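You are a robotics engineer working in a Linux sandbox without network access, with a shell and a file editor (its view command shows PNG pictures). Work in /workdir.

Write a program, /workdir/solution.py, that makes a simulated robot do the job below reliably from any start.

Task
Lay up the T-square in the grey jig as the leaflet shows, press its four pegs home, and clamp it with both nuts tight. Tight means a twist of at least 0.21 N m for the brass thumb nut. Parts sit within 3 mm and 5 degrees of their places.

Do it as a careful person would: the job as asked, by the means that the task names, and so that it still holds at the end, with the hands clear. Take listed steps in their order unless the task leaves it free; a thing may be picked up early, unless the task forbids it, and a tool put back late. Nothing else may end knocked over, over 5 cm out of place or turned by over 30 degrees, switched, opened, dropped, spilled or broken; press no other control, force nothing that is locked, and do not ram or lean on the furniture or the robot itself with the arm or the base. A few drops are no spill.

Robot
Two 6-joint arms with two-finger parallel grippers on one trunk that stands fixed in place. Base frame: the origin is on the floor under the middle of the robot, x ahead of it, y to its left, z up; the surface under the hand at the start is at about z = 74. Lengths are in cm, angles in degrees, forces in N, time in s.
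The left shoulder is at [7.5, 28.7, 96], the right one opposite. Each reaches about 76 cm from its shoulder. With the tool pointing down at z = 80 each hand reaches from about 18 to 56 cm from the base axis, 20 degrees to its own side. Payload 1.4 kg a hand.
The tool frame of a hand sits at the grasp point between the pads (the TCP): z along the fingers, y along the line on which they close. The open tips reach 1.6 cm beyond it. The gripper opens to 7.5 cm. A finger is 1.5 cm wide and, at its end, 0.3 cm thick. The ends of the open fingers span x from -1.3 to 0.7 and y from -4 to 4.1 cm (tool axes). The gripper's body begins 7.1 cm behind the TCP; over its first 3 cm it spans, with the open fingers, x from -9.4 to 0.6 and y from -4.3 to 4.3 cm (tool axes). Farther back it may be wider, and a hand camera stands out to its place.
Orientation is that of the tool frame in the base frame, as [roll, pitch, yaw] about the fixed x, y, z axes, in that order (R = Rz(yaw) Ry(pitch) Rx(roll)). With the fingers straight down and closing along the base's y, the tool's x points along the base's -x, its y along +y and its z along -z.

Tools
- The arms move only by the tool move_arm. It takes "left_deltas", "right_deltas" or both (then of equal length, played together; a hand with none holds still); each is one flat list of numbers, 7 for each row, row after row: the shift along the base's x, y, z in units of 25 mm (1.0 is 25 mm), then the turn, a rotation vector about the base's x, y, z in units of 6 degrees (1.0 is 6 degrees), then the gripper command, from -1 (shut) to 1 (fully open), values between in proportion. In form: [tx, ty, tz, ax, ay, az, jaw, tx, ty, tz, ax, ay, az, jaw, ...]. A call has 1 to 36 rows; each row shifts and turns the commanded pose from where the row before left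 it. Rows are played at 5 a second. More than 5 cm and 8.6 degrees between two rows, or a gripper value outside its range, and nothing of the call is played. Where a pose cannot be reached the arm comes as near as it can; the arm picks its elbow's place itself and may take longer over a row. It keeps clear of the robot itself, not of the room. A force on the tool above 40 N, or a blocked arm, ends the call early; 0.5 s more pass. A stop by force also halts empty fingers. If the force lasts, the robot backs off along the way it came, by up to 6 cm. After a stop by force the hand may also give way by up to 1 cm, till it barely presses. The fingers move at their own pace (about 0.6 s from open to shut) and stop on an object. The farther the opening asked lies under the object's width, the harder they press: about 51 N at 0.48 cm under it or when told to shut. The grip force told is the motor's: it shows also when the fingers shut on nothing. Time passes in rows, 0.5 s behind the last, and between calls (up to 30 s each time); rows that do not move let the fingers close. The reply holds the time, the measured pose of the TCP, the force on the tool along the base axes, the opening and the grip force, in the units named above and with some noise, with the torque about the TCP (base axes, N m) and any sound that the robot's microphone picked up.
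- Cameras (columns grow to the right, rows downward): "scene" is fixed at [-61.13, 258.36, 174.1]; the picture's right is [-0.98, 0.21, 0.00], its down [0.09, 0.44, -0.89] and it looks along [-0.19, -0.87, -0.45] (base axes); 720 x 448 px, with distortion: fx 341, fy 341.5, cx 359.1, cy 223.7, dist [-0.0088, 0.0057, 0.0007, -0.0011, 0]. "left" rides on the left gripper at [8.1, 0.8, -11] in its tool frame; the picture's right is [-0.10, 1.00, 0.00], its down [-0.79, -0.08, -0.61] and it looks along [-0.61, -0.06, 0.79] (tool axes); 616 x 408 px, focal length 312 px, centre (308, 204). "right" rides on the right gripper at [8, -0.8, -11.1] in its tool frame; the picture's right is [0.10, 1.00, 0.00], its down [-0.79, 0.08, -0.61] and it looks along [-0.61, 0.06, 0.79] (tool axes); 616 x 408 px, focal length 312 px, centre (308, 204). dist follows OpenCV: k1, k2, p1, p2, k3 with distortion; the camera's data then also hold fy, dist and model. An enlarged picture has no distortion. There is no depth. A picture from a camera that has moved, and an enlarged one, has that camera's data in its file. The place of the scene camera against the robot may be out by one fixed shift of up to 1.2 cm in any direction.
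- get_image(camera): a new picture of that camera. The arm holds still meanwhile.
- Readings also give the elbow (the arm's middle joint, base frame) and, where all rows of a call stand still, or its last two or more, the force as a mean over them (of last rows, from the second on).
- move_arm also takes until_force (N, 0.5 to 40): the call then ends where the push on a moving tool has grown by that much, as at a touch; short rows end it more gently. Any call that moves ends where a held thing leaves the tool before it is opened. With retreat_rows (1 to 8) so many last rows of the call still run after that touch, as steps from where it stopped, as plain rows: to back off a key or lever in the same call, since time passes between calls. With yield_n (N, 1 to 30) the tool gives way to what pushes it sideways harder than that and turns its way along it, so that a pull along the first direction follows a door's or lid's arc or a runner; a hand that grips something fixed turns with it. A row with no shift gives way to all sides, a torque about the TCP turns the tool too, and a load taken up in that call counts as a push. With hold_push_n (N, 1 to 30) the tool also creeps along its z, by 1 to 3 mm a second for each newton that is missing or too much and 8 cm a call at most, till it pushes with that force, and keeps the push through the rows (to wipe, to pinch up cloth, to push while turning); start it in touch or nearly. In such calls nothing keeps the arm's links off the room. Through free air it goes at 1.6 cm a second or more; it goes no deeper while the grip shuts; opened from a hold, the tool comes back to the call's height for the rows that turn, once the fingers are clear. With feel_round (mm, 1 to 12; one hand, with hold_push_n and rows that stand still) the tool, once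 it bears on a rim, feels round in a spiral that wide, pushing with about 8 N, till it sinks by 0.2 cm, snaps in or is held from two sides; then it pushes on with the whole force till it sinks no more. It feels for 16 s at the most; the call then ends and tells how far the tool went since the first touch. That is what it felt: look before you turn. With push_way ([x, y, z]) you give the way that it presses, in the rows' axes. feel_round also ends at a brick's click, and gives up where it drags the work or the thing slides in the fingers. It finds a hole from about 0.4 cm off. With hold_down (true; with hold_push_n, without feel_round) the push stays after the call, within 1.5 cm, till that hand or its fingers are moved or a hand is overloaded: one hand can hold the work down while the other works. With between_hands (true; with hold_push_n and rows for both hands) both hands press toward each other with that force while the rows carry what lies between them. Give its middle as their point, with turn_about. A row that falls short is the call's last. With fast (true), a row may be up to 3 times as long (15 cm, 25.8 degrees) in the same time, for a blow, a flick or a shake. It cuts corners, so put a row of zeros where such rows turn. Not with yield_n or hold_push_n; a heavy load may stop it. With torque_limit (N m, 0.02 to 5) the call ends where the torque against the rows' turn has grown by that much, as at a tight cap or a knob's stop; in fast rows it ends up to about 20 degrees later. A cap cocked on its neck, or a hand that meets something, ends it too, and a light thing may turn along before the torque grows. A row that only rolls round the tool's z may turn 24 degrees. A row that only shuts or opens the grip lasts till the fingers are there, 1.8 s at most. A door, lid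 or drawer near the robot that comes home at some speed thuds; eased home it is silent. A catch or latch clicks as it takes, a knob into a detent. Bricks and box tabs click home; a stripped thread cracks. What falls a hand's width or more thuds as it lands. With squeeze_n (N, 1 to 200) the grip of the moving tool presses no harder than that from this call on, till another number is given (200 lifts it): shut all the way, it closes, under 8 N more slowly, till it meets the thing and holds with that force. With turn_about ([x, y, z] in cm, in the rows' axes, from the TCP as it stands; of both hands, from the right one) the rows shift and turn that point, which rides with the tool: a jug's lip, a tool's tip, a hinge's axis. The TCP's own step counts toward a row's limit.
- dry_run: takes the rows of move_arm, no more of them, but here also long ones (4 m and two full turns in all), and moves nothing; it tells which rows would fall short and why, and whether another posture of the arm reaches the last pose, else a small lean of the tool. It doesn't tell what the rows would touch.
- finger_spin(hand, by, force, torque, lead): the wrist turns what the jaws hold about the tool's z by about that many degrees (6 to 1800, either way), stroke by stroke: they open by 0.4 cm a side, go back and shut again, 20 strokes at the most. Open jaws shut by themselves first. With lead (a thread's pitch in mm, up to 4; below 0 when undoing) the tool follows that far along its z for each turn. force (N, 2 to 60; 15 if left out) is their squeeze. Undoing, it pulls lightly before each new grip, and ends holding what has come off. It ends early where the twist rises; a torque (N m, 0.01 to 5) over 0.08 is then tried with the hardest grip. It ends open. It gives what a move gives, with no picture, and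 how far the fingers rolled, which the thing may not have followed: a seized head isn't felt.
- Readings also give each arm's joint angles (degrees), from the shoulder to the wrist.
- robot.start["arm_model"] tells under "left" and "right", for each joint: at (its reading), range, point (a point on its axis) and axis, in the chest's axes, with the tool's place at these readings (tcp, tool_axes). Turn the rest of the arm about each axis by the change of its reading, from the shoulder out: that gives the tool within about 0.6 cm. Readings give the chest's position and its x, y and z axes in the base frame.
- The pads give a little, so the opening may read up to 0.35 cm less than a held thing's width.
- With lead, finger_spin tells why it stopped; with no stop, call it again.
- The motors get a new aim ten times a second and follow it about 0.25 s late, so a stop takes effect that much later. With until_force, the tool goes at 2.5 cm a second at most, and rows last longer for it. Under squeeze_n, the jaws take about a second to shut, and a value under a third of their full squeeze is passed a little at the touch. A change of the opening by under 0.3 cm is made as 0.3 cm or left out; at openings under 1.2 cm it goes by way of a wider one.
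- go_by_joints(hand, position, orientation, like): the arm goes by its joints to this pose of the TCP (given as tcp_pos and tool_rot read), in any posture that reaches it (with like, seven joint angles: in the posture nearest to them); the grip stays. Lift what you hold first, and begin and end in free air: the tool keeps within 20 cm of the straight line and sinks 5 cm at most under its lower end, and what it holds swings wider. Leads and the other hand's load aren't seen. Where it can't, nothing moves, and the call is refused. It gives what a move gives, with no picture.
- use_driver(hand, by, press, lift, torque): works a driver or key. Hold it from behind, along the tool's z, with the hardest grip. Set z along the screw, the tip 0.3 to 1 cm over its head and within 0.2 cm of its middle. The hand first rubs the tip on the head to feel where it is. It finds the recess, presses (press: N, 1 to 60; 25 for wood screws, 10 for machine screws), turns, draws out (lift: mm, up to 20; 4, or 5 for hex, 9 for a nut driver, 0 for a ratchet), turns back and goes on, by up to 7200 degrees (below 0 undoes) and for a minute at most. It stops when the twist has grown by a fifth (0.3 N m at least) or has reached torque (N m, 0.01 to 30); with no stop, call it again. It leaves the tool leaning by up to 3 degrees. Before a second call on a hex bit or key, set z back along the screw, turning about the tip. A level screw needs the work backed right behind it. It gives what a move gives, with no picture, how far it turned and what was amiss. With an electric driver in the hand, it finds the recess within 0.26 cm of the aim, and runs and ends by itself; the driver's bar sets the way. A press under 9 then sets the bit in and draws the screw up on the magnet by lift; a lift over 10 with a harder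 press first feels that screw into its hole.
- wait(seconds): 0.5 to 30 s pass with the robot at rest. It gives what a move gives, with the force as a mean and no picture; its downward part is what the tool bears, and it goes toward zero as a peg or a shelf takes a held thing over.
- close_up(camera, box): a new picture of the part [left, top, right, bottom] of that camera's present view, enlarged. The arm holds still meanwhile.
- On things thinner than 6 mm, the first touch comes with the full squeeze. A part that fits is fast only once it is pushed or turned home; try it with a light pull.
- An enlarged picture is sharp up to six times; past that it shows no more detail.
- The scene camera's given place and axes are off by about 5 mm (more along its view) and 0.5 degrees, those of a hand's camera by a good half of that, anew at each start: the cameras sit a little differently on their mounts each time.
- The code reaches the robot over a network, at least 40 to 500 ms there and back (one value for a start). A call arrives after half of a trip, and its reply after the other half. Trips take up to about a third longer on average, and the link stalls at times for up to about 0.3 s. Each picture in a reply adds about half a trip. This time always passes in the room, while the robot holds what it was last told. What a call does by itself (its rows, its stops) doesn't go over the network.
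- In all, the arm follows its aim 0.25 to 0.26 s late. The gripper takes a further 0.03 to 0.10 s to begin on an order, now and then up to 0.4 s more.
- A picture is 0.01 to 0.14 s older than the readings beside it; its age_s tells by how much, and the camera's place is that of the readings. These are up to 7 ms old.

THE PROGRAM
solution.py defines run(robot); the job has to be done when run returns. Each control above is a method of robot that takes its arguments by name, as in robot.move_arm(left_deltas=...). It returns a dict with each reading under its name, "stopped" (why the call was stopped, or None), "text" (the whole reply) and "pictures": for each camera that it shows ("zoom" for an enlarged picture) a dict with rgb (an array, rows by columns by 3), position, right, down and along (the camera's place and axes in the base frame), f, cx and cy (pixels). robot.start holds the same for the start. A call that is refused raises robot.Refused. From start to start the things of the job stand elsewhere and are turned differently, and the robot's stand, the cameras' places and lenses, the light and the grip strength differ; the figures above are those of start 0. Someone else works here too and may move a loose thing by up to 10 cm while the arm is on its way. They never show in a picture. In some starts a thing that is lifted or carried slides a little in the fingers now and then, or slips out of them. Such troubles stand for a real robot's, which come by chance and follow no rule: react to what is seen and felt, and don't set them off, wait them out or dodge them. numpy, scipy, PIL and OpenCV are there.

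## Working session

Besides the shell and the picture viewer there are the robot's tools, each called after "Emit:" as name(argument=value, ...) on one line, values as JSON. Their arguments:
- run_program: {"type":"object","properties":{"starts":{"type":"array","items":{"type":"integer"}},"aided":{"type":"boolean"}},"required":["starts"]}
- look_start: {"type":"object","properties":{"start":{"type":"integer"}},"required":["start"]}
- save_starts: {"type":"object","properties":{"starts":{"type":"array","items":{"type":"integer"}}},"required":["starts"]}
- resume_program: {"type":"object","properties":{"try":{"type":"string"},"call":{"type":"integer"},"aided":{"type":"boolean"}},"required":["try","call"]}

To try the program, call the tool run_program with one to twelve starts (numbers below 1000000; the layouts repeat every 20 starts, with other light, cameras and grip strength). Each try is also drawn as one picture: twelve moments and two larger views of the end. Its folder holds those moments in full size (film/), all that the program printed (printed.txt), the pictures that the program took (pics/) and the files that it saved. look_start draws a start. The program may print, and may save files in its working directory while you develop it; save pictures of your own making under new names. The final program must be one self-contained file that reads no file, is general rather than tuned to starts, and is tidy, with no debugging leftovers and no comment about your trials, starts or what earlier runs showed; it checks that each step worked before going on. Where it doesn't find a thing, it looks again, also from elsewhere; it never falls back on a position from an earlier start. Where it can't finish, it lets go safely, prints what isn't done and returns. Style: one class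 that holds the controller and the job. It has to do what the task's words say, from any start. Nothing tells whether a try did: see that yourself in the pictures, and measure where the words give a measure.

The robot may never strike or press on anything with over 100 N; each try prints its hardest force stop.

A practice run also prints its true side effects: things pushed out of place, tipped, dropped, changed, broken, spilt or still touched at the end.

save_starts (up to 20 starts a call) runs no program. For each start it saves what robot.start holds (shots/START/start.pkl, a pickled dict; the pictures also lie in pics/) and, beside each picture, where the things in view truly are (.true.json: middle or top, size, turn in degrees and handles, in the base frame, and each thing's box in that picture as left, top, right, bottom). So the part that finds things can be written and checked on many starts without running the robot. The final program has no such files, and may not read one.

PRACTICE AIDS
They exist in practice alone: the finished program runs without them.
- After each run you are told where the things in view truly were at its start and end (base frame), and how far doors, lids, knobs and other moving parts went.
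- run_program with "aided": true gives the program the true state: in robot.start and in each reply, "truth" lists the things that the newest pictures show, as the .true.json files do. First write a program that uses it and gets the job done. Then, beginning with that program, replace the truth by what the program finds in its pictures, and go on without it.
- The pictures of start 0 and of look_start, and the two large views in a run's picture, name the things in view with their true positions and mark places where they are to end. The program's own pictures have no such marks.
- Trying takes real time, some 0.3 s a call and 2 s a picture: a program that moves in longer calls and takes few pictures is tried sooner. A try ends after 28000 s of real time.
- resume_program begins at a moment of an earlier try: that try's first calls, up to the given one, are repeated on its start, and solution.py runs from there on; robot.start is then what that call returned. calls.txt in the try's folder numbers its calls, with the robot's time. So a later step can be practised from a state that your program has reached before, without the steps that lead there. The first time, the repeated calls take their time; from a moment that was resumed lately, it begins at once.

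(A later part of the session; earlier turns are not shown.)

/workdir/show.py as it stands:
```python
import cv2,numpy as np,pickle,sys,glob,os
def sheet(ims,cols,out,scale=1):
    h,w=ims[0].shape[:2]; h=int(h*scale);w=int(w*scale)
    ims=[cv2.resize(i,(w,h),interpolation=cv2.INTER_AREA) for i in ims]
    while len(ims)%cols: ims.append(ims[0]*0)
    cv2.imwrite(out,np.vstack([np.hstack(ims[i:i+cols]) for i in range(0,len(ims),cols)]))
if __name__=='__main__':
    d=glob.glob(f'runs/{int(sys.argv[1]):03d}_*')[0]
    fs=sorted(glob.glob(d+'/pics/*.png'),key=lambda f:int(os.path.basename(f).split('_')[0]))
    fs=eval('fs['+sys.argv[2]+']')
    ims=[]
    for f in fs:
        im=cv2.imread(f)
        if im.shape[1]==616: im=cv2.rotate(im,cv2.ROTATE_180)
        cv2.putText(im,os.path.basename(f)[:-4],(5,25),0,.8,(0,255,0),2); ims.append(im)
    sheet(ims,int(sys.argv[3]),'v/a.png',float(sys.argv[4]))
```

Emit:
run_program(starts=[256,257,258,259,260,261,262,263,264,265,266,267])

```text
start 256: the program ran to its end; ended at 1502 s after 1015 calls; force stops 0; side effects: none; picture: runs/069_start256/film.png
truly, at the start (base frame, cm): dark head cheek middle [54.5, 24.0, 76.3], turned -90.0 degrees; long stem middle [70.9, -6.5, 76.0], turned -90.0 degrees; red head cheek middle [54.5, 32.0, 76.1], turned -90.0 degrees; clamping bar middle [57.5, 16.2, 76.4], turned -90.0 degrees; filler block middle [67.5, -29.0, 76.0], turned -90.0 degrees; filler block middle [67.5, -37.0, 76.0], turned -90.0 degrees; brass thumb nut middle [49.5, -29.0, 75.6], turned -90.0 degrees; brass thumb nut middle [49.5, -37.0, 75.6], turned -90.0 degrees; birch peg middle [58.0, -27.5, 76.3], turned -90.0 degrees; birch peg middle [58.0, -32.0, 76.3], turned -90.0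 degrees; birch peg middle [58.0, -36.5, 76.3], turned -90.0 degrees; birch peg middle [58.0, -41.0, 76.3], turned -90.0 degrees; squaring jig middle [54.3, -6.5, 78.4], turned -90.0 degrees; square board middle [58.5, -5.0, 74.9], turned -90.0 degrees
truly, at the end (base frame, cm): dark head cheek middle [54.4, 4.8, 78.0], turned -90.0 degrees; long stem middle [54.3, -7.3, 78.7], turned -90.0 degrees; red head cheek middle [54.4, 4.8, 79.2], turned -90.0 degrees; clamping bar middle [54.3, 4.8, 80.1], turned -91.0 degrees; filler block middle [59.2, 4.8, 78.7], turned -90.0 degrees; filler block middle [49.6, 4.8, 78.6], turned -90.0 degrees; brass thumb nut middle [64.2, 4.8, 81.5], turned -18.0 degrees; brass thumb nut middle [44.6, 4.9, 81.4], turned 77.0 degrees; birch peg middle [59.2, 4.8, 79.2], turned -48.0 degrees; birch peg middle [55.4, 4.8, 79.2], turned -48.0 degrees; birch peg middle [53.3, 4.8, 79.2], turned -47.0 degrees; birch peg middle [49.6, 4.8, 79.2], turned -17.0 degrees; squaring jig middle [54.3, -6.7, 78.4], turned -90.0 degrees; square board middle [58.5, -5.0, 74.9], turned -90.0 degrees
While trying to set peg 1 in: the jig is not where it was.
The T-square is laid up, pegged and clamped.

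start 257: the program ran to its end; ended at 1411 s after 970 calls; force stops 0; side effects: none; picture: runs/069_start257/film.png
truly, at the start (base frame, cm): dark head cheek middle [54.5, 24.0, 76.3], turned -90.0 degrees; long stem middle [70.9, -6.5, 76.0], turned -90.0 degrees; red head cheek middle [54.5, 32.0, 76.1], turned -90.0 degrees; clamping bar middle [57.5, 16.2, 76.4], turned -90.0 degrees; filler block middle [67.5, -29.0, 76.0], turned -90.0 degrees; filler block middle [67.5, -37.0, 76.0], turned -90.0 degrees; brass thumb nut middle [49.5, -29.0, 75.6], turned -90.0 degrees; brass thumb nut middle [49.5, -37.0, 75.6], turned -90.0 degrees; birch peg middle [58.0, -27.5, 76.3], turned -90.0 degrees; birch peg middle [58.0, -32.0, 76.3], turned -90.0 degrees; birch peg middle [58.0, -36.5, 76.3], turned -90.0 degrees; birch peg middle [58.0, -41.0, 76.3], turned -90.0 degrees; squaring jig middle [54.3, -6.5, 78.4], turned -90.0 degrees; square board middle [58.5, -5.0, 74.9], turned -90.0 degrees
truly, at the end (base frame, cm): dark head cheek middle [54.5, 4.8, 78.0], turned -90.0 degrees; long stem middle [54.4, -7.3, 78.7], turned -90.0 degrees; red head cheek middle [54.4, 4.8, 79.2], turned -90.0 degrees; clamping bar middle [54.3, 4.9, 80.1], turned -90.0 degrees; filler block middle [59.2, 4.8, 78.7], turned -90.0 degrees; filler block middle [49.7, 4.8, 78.6], turned -90.0 degrees; brass thumb nut middle [64.2, 4.8, 81.5], turned 4.0 degrees; brass thumb nut middle [44.6, 4.9, 81.4], turned 99.0 degrees; birch peg middle [59.2, 4.8, 79.2], turned -45.0 degrees; birch peg middle [55.5, 4.8, 79.2], turned -46.0 degrees; birch peg middle [53.4, 4.8, 79.2], turned -60.0 degrees; birch peg middle [49.7, 4.8, 79.2], turned -15.0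 degrees; squaring jig middle [54.4, -6.7, 78.4], turned -90.0 degrees; square board middle [58.5, -5.0, 74.9], turned -90.0 degrees
The T-square is laid up, pegged and clamped.

start 258: the program ran to its end; ended at 1596 s after 1052 calls; force stops 0; side effects: none; picture: runs/069_start258/film.png
truly, at the start (base frame, cm): dark head cheek middle [54.5, 24.0, 76.3], turned -90.0 degrees; long stem middle [70.9, -6.5, 76.0], turned -90.0 degrees; red head cheek middle [54.5, 32.0, 76.1], turned -90.0 degrees; clamping bar middle [57.5, 16.2, 76.4], turned -90.0 degrees; filler block middle [67.5, -37.0, 76.0], turned -90.0 degrees; brass thumb nut middle [49.5, -29.0, 75.6], turned -90.0 degrees; brass thumb nut middle [49.5, -37.0, 75.6], turned -90.0 degrees; birch peg middle [58.0, -32.0, 76.3], turned -90.0 degrees; birch peg middle [58.0, -36.5, 76.3], turned -90.0 degrees; birch peg middle [58.0, -41.0, 76.3], turned -90.0 degrees; squaring jig middle [54.3, -6.5, 78.4], turned -90.0 degrees; square board middle [58.5, -5.0, 74.9], turned -90.0 degrees
truly, at the end (base frame, cm): dark head cheek middle [54.1, 4.8, 78.0], turned -90.0 degrees; long stem middle [54.1, -7.3, 78.7], turned -90.0 degrees; red head cheek middle [54.1, 4.8, 79.2], turned -90.0 degrees; clamping bar middle [54.1, 4.9, 80.1], turned -90.0 degrees; filler block middle [58.9, 4.8, 78.7], turned -90.0 degrees; filler block middle [49.4, 4.8, 78.6], turned -90.0 degrees; brass thumb nut middle [64.0, 4.8, 81.5], turned -5.0 degrees; brass thumb nut middle [44.4, 4.9, 81.4], turned -68.0 degrees; birch peg middle [58.9, 4.8, 79.2], turned -45.0 degrees; birch peg middle [55.2, 4.8, 79.2], turned -44.0 degrees; birch peg middle [53.1, 4.8, 79.2], turned -59.0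 degrees; birch peg middle [49.4, 4.8, 79.2], turned -14.0 degrees; squaring jig middle [54.1, -6.6, 78.4], turned -90.0 degrees; square board middle [58.5, -5.0, 74.9], turned -90.0 degrees
While trying to lay the far filler: the filler does not lie flat in its place.
The T-square is laid up, pegged and clamped.

start 259: the program ran to its end; ended at 1717 s after 1157 calls; force stops 0; side effects: none; picture: runs/069_start259/film.png
truly, at the start (base frame, cm): dark head cheek middle [54.5, 24.0, 76.3], turned -90.0 degrees; long stem middle [70.9, -6.5, 76.0], turned -90.0 degrees; red head cheek middle [54.5, 32.0, 76.1], turned -90.0 degrees; clamping bar middle [57.5, 16.2, 76.4], turned -90.0 degrees; filler block middle [67.5, -37.0, 76.0], turned -90.0 degrees; brass thumb nut middle [49.5, -29.0, 75.6], turned -90.0 degrees; brass thumb nut middle [49.5, -37.0, 75.6], turned -90.0 degrees; birch peg middle [58.0, -32.0, 76.3], turned -90.0 degrees; birch peg middle [58.0, -36.5, 76.3], turned -90.0 degrees; birch peg middle [58.0, -41.0, 76.3], turned -90.0 degrees; squaring jig middle [54.3, -6.5, 78.4], turned -90.0 degrees; square board middle [58.5, -5.0, 74.9], turned -90.0 degrees
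truly, at the end (base frame, cm): dark head cheek middle [54.2, 4.9, 78.0], turned -90.0 degrees; long stem middle [54.2, -7.2, 78.7], turned -90.0 degrees; red head cheek middle [54.2, 4.9, 79.2], turned -90.0 degrees; clamping bar middle [54.1, 4.9, 80.1], turned -90.0 degrees; filler block middle [59.0, 4.9, 78.7], turned -90.0 degrees; filler block middle [49.5, 4.9, 78.6], turned -90.0 degrees; brass thumb nut middle [64.0, 4.9, 81.5], turned -15.0 degrees; brass thumb nut middle [44.4, 4.9, 81.4], turned -52.0 degrees; birch peg middle [59.0, 4.9, 79.2], turned -44.0 degrees; birch peg middle [55.3, 4.9, 79.3], turned -45.0 degrees; birch peg middle [53.2, 4.9, 79.3], turned -59.0 degrees; birch peg middle [49.5, 4.9, 79.2], turned -15.0 degrees; squaring jig middle [54.2, -6.6, 78.4], turned -90.0 degrees; square board middle [58.5, -5.0, 74.9], turned -90.0 degrees
While trying to lay the dark cheek: a move ended early: stopped in row 8 (left hand): the held thing left the tool; the commanded pose is now the measured one.
While trying to lay the far filler: a move ended early: stopped in row 10 (right hand): the held thing left the tool; the commanded pose is now the measured one.
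While trying to lay the far filler: a move ended early: stopped in row 7 (right hand): the held thing left the tool; the commanded pose is now the measured one.
The T-square is laid up, pegged and clamped.

start 260: the program ran to its end; ended at 1593 s after 1011 calls; force stops 0; side effects: none; picture: runs/069_start260/film.png
truly, at the start (base frame, cm): dark head cheek middle [54.5, 24.0, 76.3], turned -90.0 degrees; long stem middle [70.9, -6.5, 76.0], turned -90.0 degrees; red head cheek middle [54.5, 32.0, 76.1], turned -90.0 degrees; clamping bar middle [57.5, 16.2, 76.4], turned -90.0 degrees; filler block middle [67.5, -29.0, 76.0], turned -90.0 degrees; filler block middle [67.5, -37.0, 76.0], turned -90.0 degrees; brass thumb nut middle [49.5, -29.0, 75.6], turned -90.0 degrees; brass thumb nut middle [49.5, -37.0, 75.6], turned -90.0 degrees; birch peg middle [58.0, -27.5, 76.3], turned -90.0 degrees; birch peg middle [58.0, -32.0, 76.3], turned -90.0 degrees; birch peg middle [58.0, -36.5, 76.3], turned -90.0 degrees; birch peg middle [58.0, -41.0, 76.3], turned -90.0 degrees; squaring jig middle [54.3, -6.5, 78.4], turned -90.0 degrees; square board middle [58.5, -5.0, 74.9], turned -90.0 degrees
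truly, at the end (base frame, cm): dark head cheek middle [54.2, 4.7, 78.0], turned -90.0 degrees; long stem middle [54.1, -7.4, 78.7], turned -90.0 degrees; red head cheek middle [54.2, 4.7, 79.2], turned -91.0 degrees; clamping bar middle [54.1, 4.7, 80.1], turned -90.0 degrees; filler block middle [59.0, 4.7, 78.7], turned -90.0 degrees; filler block middle [49.4, 4.7, 78.6], turned -91.0 degrees; brass thumb nut middle [64.0, 4.7, 81.5], turned -11.0 degrees; brass thumb nut middle [44.4, 4.8, 81.4], turned 86.0 degrees; birch peg middle [59.0, 4.7, 79.2], turned -46.0 degrees; birch peg middle [55.3, 4.7, 79.2], turned -46.0 degrees; birch peg middle [53.2, 4.7, 79.2], turned -61.0 degrees; birch peg middle [49.5, 4.7, 79.2], turned -16.0 degrees; squaring jig middle [54.1, -6.8, 78.4], turned -90.0 degrees; square board middle [58.5, -5.0, 74.9], turned -90.0 degrees
The T-square is laid up, pegged and clamped.

start 261: the program ran to its end; ended at 1686 s after 1066 calls; force stops 0; side effects: none; picture: runs/069_start261/film.png
truly, at the start (base frame, cm): dark head cheek middle [54.5, 24.0, 76.3], turned -90.0 degrees; long stem middle [70.9, -6.5, 76.0], turned -90.0 degrees; red head cheek middle [54.5, 32.0, 76.1], turned -90.0 degrees; clamping bar middle [57.5, 16.2, 76.4], turned -90.0 degrees; filler block middle [67.5, -29.0, 76.0], turned -90.0 degrees; filler block middle [67.5, -37.0, 76.0], turned -90.0 degrees; brass thumb nut middle [49.5, -29.0, 75.6], turned -90.0 degrees; brass thumb nut middle [49.5, -37.0, 75.6], turned -90.0 degrees; birch peg middle [58.0, -27.5, 76.3], turned -90.0 degrees; birch peg middle [58.0, -32.0, 76.3], turned -90.0 degrees; birch peg middle [58.0, -36.5, 76.3], turned -90.0 degrees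; birch peg middle [58.0, -41.0, 76.3], turned -90.0 degrees; squaring jig middle [54.3, -6.5, 78.4], turned -90.0 degrees; square board middle [58.5, -5.0, 74.9], turned -90.0 degrees
truly, at the end (base frame, cm): dark head cheek middle [54.2, 4.9, 78.0], turned -90.0 degrees; long stem middle [54.1, -7.2, 78.7], turned -90.0 degrees; red head cheek middle [54.1, 4.9, 79.2], turned -90.0 degrees; clamping bar middle [54.0, 5.0, 80.1], turned -90.0 degrees; filler block middle [58.9, 4.9, 78.7], turned -90.0 degrees; filler block middle [49.4, 4.9, 78.6], turned -90.0 degrees; brass thumb nut middle [63.9, 4.9, 81.5], turned -14.0 degrees; brass thumb nut middle [44.3, 4.9, 81.4], turned 86.0 degrees; birch peg middle [58.9, 4.9, 79.2], turned -46.0 degrees; birch peg middle [55.2, 4.9, 79.3], turned -46.0 degrees; birch peg middle [53.1, 4.9, 79.2], turned -46.0 degrees; birch peg middle [49.4, 4.9, 79.2], turned -16.0 degrees; squaring jig middle [54.1, -6.6, 78.4], turned -90.0 degrees; square board middle [58.5, -5.0, 74.9], turned -90.0 degrees
The T-square is laid up, pegged and clamped.

start 262: the program ran to its end; ended at 1739 s after 1057 calls; force stops 0; side effects: none; picture: runs/069_start262/film.png
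truly, at the start (base frame, cm): dark head cheek middle [54.5, 24.0, 76.3], turned -90.0 degrees; long stem middle [70.9, -6.5, 76.0], turned -90.0 degrees; red head cheek middle [54.5, 32.0, 76.1], turned -90.0 degrees; clamping bar middle [57.5, 16.2, 76.4], turned -90.0 degrees; filler block middle [67.5, -29.0, 76.0], turned -90.0 degrees; filler block middle [67.5, -37.0, 76.0], turned -90.0 degrees; brass thumb nut middle [49.5, -29.0, 75.6], turned -90.0 degrees; brass thumb nut middle [49.5, -37.0, 75.6], turned -90.0 degrees; birch peg middle [58.0, -27.5, 76.3], turned -90.0 degrees; birch peg middle [58.0, -32.0, 76.3], turned -90.0 degrees; birch peg middle [58.0, -36.5, 76.3], turned -90.0 degrees; birch peg middle [58.0, -41.0, 76.3], turned -90.0 degrees; squaring jig middle [54.3, -6.5, 78.4], turned -90.0 degrees; square board middle [58.5, -5.0, 74.9], turned -90.0 degrees
truly, at the end (base frame, cm): dark head cheek middle [54.4, 4.9, 78.0], turned -90.0 degrees; long stem middle [54.3, -7.2, 78.7], turned -90.0 degrees; red head cheek middle [54.3, 4.9, 79.2], turned -90.0 degrees; clamping bar middle [54.3, 4.9, 80.1], turned -90.0 degrees; filler block middle [59.1, 4.9, 78.7], turned -90.0 degrees; filler block middle [49.6, 4.9, 78.6], turned -91.0 degrees; brass thumb nut middle [64.1, 4.9, 81.5], turned -37.0 degrees; brass thumb nut middle [44.5, 5.0, 81.4], turned 178.0 degrees; birch peg middle [59.1, 4.9, 79.2], turned -49.0 degrees; birch peg middle [55.4, 4.9, 79.2], turned -51.0 degrees; birch peg middle [53.3, 4.9, 79.2], turned -62.0 degrees; birch peg middle [49.6, 4.9, 79.2], turned -17.0 degrees; squaring jig middle [54.3, -6.6, 78.4], turned -90.0 degrees; square board middle [58.5, -5.0, 74.9], turned -90.0 degrees
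The T-square is laid up, pegged and clamped.

start 263: the program ran to its end; ended at 1868 s after 1048 calls; force stops 0; side effects: none; picture: runs/069_start263/film.png
truly, at the start (base frame, cm): dark head cheek middle [54.5, 24.0, 76.3], turned -90.0 degrees; long stem middle [70.9, -6.5, 76.0], turned -90.0 degrees; red head cheek middle [54.5, 32.0, 76.1], turned -90.0 degrees; clamping bar middle [57.5, 16.2, 76.4], turned -90.0 degrees; filler block middle [67.5, -29.0, 76.0], turned -90.0 degrees; filler block middle [67.5, -37.0, 76.0], turned -90.0 degrees; brass thumb nut middle [49.5, -29.0, 75.6], turned -90.0 degrees; brass thumb nut middle [49.5, -37.0, 75.6], turned -90.0 degrees; birch peg middle [58.0, -27.5, 76.3], turned -90.0 degrees; birch peg middle [58.0, -32.0, 76.3], turned -90.0 degrees; birch peg middle [58.0, -36.5, 76.3], turned -90.0 degrees; birch peg middle [58.0, -41.0, 76.3], turned -90.0 degrees; squaring jig middle [54.3, -6.5, 78.4], turned -90.0 degrees; square board middle [58.5, -5.0, 74.9], turned -90.0 degrees
truly, at the end (base frame, cm): dark head cheek middle [54.2, 5.0, 78.0], turned -90.0 degrees; long stem middle [54.3, -7.1, 78.7], turned -90.0 degrees; red head cheek middle [54.2, 5.0, 79.2], turned -90.0 degrees; clamping bar middle [54.1, 5.1, 80.1], turned -90.0 degrees; filler block middle [59.0, 5.0, 78.7], turned -90.0 degrees; filler block middle [49.5, 5.0, 78.6], turned -90.0 degrees; brass thumb nut middle [64.0, 5.1, 81.5], turned -5.0 degrees; brass thumb nut middle [44.4, 5.0, 81.4], turned 77.0 degrees; birch peg middle [59.0, 5.0, 79.3], turned -47.0 degrees; birch peg middle [55.3, 5.0, 79.2], turned -46.0 degrees; birch peg middle [53.2, 5.0, 79.2], turned -45.0 degrees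; birch peg middle [49.5, 5.0, 79.2], turned -15.0 degrees; squaring jig middle [54.3, -6.5, 78.4], turned -90.0 degrees; square board middle [58.5, -5.0, 74.9], turned -90.0 degrees
The T-square is laid up, pegged and clamped.

start 264: the program ran to its end; ended at 1397 s after 968 calls; force stops 0; side effects: none; picture: runs/069_start264/film.png
truly, at the start (base frame, cm): dark head cheek middle [54.5, 24.0, 76.3], turned -90.0 degrees; long stem middle [70.9, -6.5, 76.0], turned -90.0 degrees; red head cheek middle [54.5, 32.0, 76.1], turned -90.0 degrees; clamping bar middle [57.5, 16.2, 76.4], turned -90.0 degrees; filler block middle [67.5, -29.0, 76.0], turned -90.0 degrees; filler block middle [67.5, -37.0, 76.0], turned -90.0 degrees; brass thumb nut middle [49.5, -29.0, 75.6], turned -90.0 degrees; brass thumb nut middle [49.5, -37.0, 75.6], turned -90.0 degrees; birch peg middle [58.0, -27.5, 76.3], turned -90.0 degrees; birch peg middle [58.0, -32.0, 76.3], turned -90.0 degrees; birch peg middle [58.0, -36.5, 76.3], turned -90.0 degrees; birch peg middle [58.0, -41.0, 76.3], turned -90.0 degrees; squaring jig middle [54.3, -6.5, 78.4], turned -90.0 degrees; square board middle [58.5, -5.0, 74.9], turned -90.0 degrees
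truly, at the end (base frame, cm): dark head cheek middle [54.2, 4.9, 78.0], turned -90.0 degrees; long stem middle [54.1, -7.2, 78.7], turned -90.0 degrees; red head cheek middle [54.1, 4.9, 79.2], turned -90.0 degrees; clamping bar middle [54.1, 5.0, 80.1], turned -90.0 degrees; filler block middle [58.9, 4.9, 78.7], turned -90.0 degrees; filler block middle [49.4, 4.9, 78.7], turned -90.0 degrees; brass thumb nut middle [63.9, 4.9, 81.5], turned -39.0 degrees; brass thumb nut middle [44.3, 4.9, 81.4], turned 89.0 degrees; birch peg middle [58.9, 4.9, 79.3], turned -47.0 degrees; birch peg middle [55.2, 4.9, 79.2], turned -47.0 degrees; birch peg middle [53.1, 4.9, 79.2], turned -61.0 degrees; birch peg middle [49.4, 4.9, 79.2], turned -17.0 degrees; squaring jig middle [54.2, -6.6, 78.4], turned -90.0 degrees; square board middle [58.5, -5.0, 74.9], turned -90.0 degrees
The T-square is laid up, pegged and clamped.

start 265: the program ran to its end; ended at 1782 s after 1066 calls; force stops 0; side effects: none; picture: runs/069_start265/film.png
truly, at the start (base frame, cm): dark head cheek middle [54.5, 24.0, 76.3], turned -90.0 degrees; long stem middle [70.9, -6.5, 76.0], turned -90.0 degrees; red head cheek middle [54.5, 32.0, 76.1], turned -90.0 degrees; clamping bar middle [57.5, 16.2, 76.4], turned -90.0 degrees; filler block middle [67.5, -29.0, 76.0], turned -90.0 degrees; filler block middle [67.5, -37.0, 76.0], turned -90.0 degrees; brass thumb nut middle [49.5, -29.0, 75.6], turned -90.0 degrees; brass thumb nut middle [49.5, -37.0, 75.6], turned -90.0 degrees; birch peg middle [58.0, -27.5, 76.3], turned -90.0 degrees; birch peg middle [58.0, -32.0, 76.3], turned -90.0 degrees; birch peg middle [58.0, -36.5, 76.3], turned -90.0 degrees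; birch peg middle [58.0, -41.0, 76.3], turned -90.0 degrees; squaring jig middle [54.3, -6.5, 78.4], turned -90.0 degrees; square board middle [58.5, -5.0, 74.9], turned -90.0 degrees
truly, at the end (base frame, cm): dark head cheek middle [54.2, 4.8, 78.0], turned -90.0 degrees; long stem middle [54.2, -7.3, 78.7], turned -90.0 degrees; red head cheek middle [54.2, 4.8, 79.2], turned -90.0 degrees; clamping bar middle [54.1, 4.9, 80.1], turned -90.0 degrees; filler block middle [59.0, 4.8, 78.7], turned -90.0 degrees; filler block middle [49.4, 4.8, 78.6], turned -90.0 degrees; brass thumb nut middle [64.0, 4.8, 81.5], turned -27.0 degrees; brass thumb nut middle [44.4, 4.9, 81.4], turned 82.0 degrees; birch peg middle [59.0, 4.8, 79.2], turned -32.0 degrees; birch peg middle [55.3, 4.8, 79.2], turned -47.0 degrees; birch peg middle [53.2, 4.8, 79.2], turned -46.0 degrees; birch peg middle [49.4, 4.8, 79.3], turned -16.0 degrees; squaring jig middle [54.2, -6.6, 78.4], turned -90.0 degrees; square board middle [58.5, -5.0, 74.9], turned -90.0 degrees
The T-square is laid up, pegged and clamped.

start 266: the program ran to its end; ended at 1743 s after 1138 calls; force stops 0; side effects: none; picture: runs/069_start266/film.png
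truly, at the start (base frame, cm): dark head cheek middle [54.5, 24.0, 76.3], turned -90.0 degrees; long stem middle [70.9, -6.5, 76.0], turned -90.0 degrees; red head cheek middle [54.5, 32.0, 76.1], turned -90.0 degrees; clamping bar middle [57.5, 16.2, 76.4], turned -90.0 degrees; filler block middle [67.5, -29.0, 76.0], turned -90.0 degrees; filler block middle [67.5, -37.0, 76.0], turned -90.0 degrees; brass thumb nut middle [49.5, -29.0, 75.6], turned -90.0 degrees; brass thumb nut middle [49.5, -37.0, 75.6], turned -90.0 degrees; birch peg middle [58.0, -27.5, 76.3], turned -90.0 degrees; birch peg middle [58.0, -32.0, 76.3], turned -90.0 degrees; birch peg middle [58.0, -36.5, 76.3], turned -90.0 degrees; birch peg middle [58.0, -41.0, 76.3], turned -90.0 degrees; squaring jig middle [54.3, -6.5, 78.4], turned -90.0 degrees; square board middle [58.5, -5.0, 74.9], turned -90.0 degrees
truly, at the end (base frame, cm): dark head cheek middle [54.4, 4.8, 78.0], turned -91.0 degrees; long stem middle [54.3, -7.3, 78.7], turned -91.0 degrees; red head cheek middle [54.4, 4.9, 79.2], turned -91.0 degrees; clamping bar middle [54.3, 4.8, 80.1], turned -91.0 degrees; filler block middle [59.2, 4.8, 78.7], turned -91.0 degrees; filler block middle [49.7, 4.9, 78.6], turned -90.0 degrees; brass thumb nut middle [64.2, 4.8, 81.5], turned -42.0 degrees; brass thumb nut middle [44.6, 5.0, 81.4], turned 88.0 degrees; birch peg middle [59.2, 4.8, 79.2], turned -49.0 degrees; birch peg middle [55.5, 4.8, 79.2], turned -49.0 degrees; birch peg middle [53.4, 4.9, 79.3], turned -47.0 degrees; birch peg middle [49.7, 4.9, 79.2], turned -20.0 degrees; squaring jig middle [54.3, -6.6, 78.4], turned -91.0 degrees; square board middle [58.5, -5.0, 74.9], turned -90.0 degrees
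The T-square is laid up, pegged and clamped.

start 267: the program ran to its end; ended at 1716 s after 1007 calls; force stops 0; side effects: none; picture: runs/069_start267/film.png
truly, at the start (base frame, cm): dark head cheek middle [54.5, 24.0, 76.3], turned -90.0 degrees; long stem middle [70.9, -6.5, 76.0], turned -90.0 degrees; red head cheek middle [54.5, 32.0, 76.1], turned -90.0 degrees; clamping bar middle [57.5, 16.2, 76.4], turned -90.0 degrees; filler block middle [67.5, -29.0, 76.0], turned -90.0 degrees; filler block middle [67.5, -37.0, 76.0], turned -90.0 degrees; brass thumb nut middle [49.5, -29.0, 75.6], turned -90.0 degrees; brass thumb nut middle [49.5, -37.0, 75.6], turned -90.0 degrees; birch peg middle [58.0, -27.5, 76.3], turned -90.0 degrees; birch peg middle [58.0, -32.0, 76.3], turned -90.0 degrees; birch peg middle [58.0, -36.5, 76.3], turned -90.0 degrees; birch peg middle [58.0, -41.0, 76.3], turned -90.0 degrees; squaring jig middle [54.3, -6.5, 78.4], turned -90.0 degrees; square board middle [58.5, -5.0, 74.9], turned -90.0 degrees
truly, at the end (base frame, cm): dark head cheek middle [54.1, 4.9, 78.0], turned -90.0 degrees; long stem middle [54.2, -7.2, 78.7], turned -90.0 degrees; red head cheek middle [54.1, 4.9, 79.2], turned -90.0 degrees; clamping bar middle [54.0, 4.8, 80.1], turned -90.0 degrees; filler block middle [58.9, 4.9, 78.7], turned -90.0 degrees; filler block middle [49.4, 4.9, 78.6], turned -90.0 degrees; brass thumb nut middle [63.9, 5.0, 81.5], turned -44.0 degrees; brass thumb nut middle [44.3, 4.9, 81.4], turned 93.0 degrees; birch peg middle [58.9, 4.9, 79.2], turned -49.0 degrees; birch peg middle [55.2, 4.9, 79.2], turned -50.0 degrees; birch peg middle [53.1, 4.9, 79.2], turned -46.0 degrees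; birch peg middle [49.4, 4.9, 79.2], turned -16.0 degrees; squaring jig middle [54.1, -6.6, 78.4], turned -90.0 degrees; square board middle [58.5, -5.0, 74.9], turned -90.0 degrees
The T-square is laid up, pegged and clamped.
```

```bash
cd /workdir; cmp solution.py final_candidate.py && echo unchanged; python - <<'P'
import cv2,glob,os
from show import sheet
ims=[]
for d in sorted(glob.glob('runs/069_*')):
    fs=sorted((f for f in glob.glob(d+'/pics/*_left.png')),key=lambda f:int(os.path.basename(f).split('_')[0]))
    im=cv2.resize(cv2.rotate(cv2.imread(fs[-1]),cv2.ROTATE_180),None,fx=.72,fy=.72,interpolation=cv2.INTER_AREA)
    cv2.putText(im,d[-3:],(5,20),0,.6,(0,255,0),2); ims.append(im)
sheet(ims,3,'v/final.png',1)
P
grep -c "While" runs/069_*/printed.txt; tail -qn1 runs/069_*/printed.txt | sort | uniq -c
```

```text
unchanged
runs/069_start256/printed.txt:1
runs/069_start257/printed.txt:0
runs/069_start258/printed.txt:1
runs/069_start259/printed.txt:3
runs/069_start260/printed.txt:0
runs/069_start261/printed.txt:0
runs/069_start262/printed.txt:0
runs/069_start263/printed.txt:0
runs/069_start264/printed.txt:0
runs/069_start265/printed.txt:0
runs/069_start266/printed.txt:0
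runs/069_start267/printed.txt:0
     12 The T-square is laid up, pegged and clamped.
```

View /workdir/v/final.png

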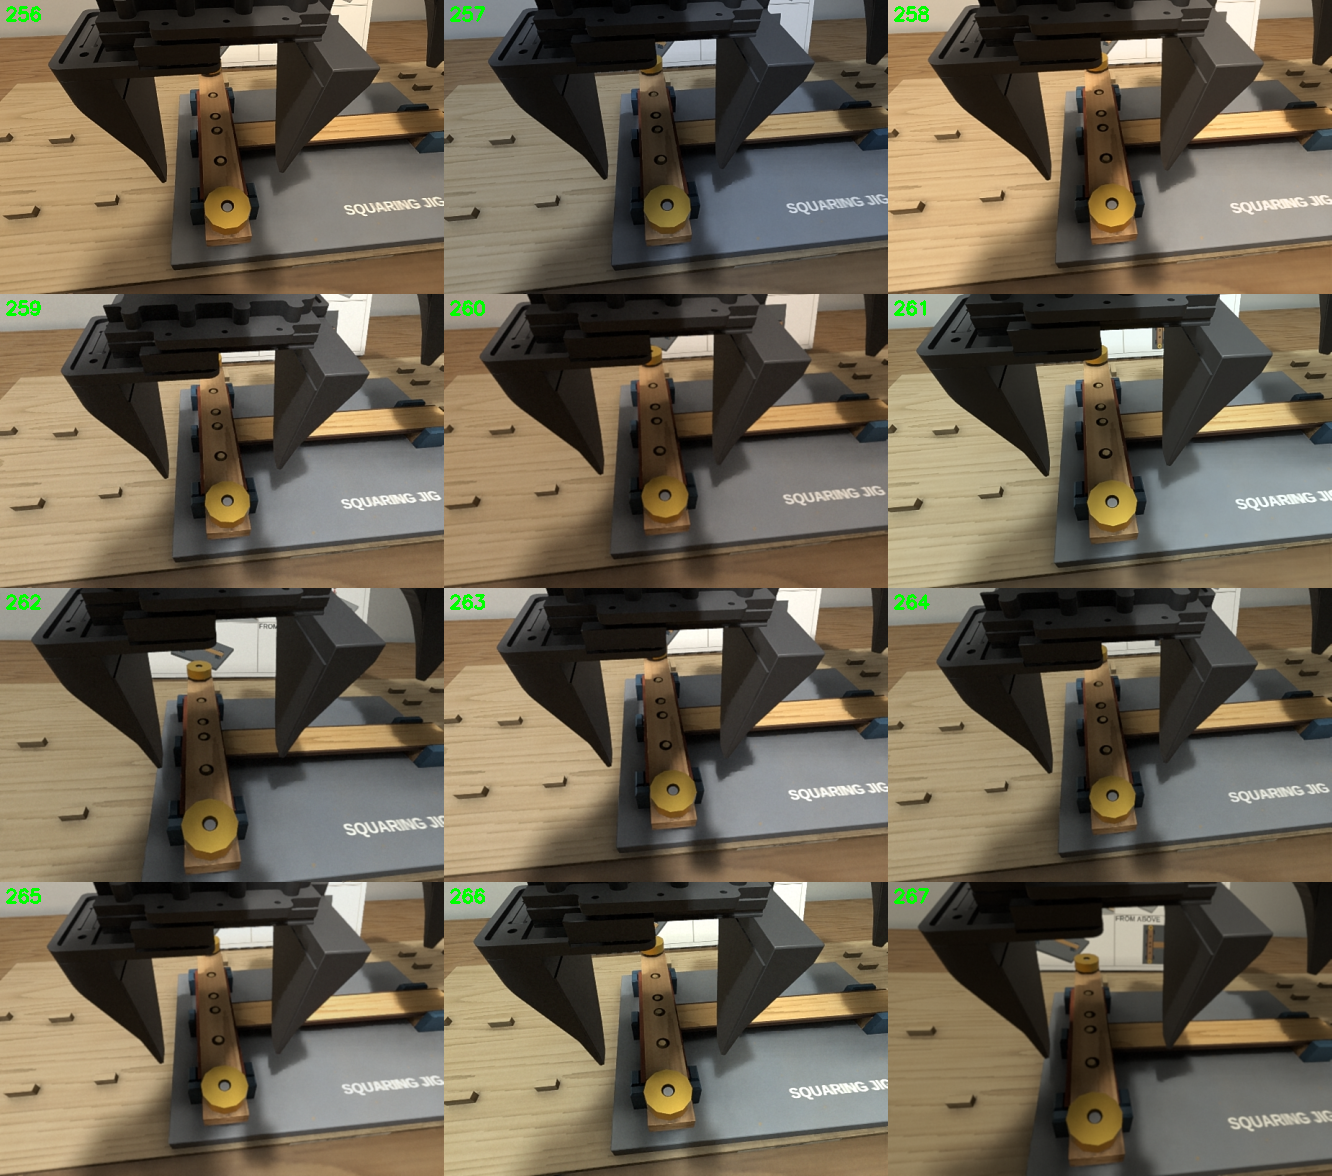

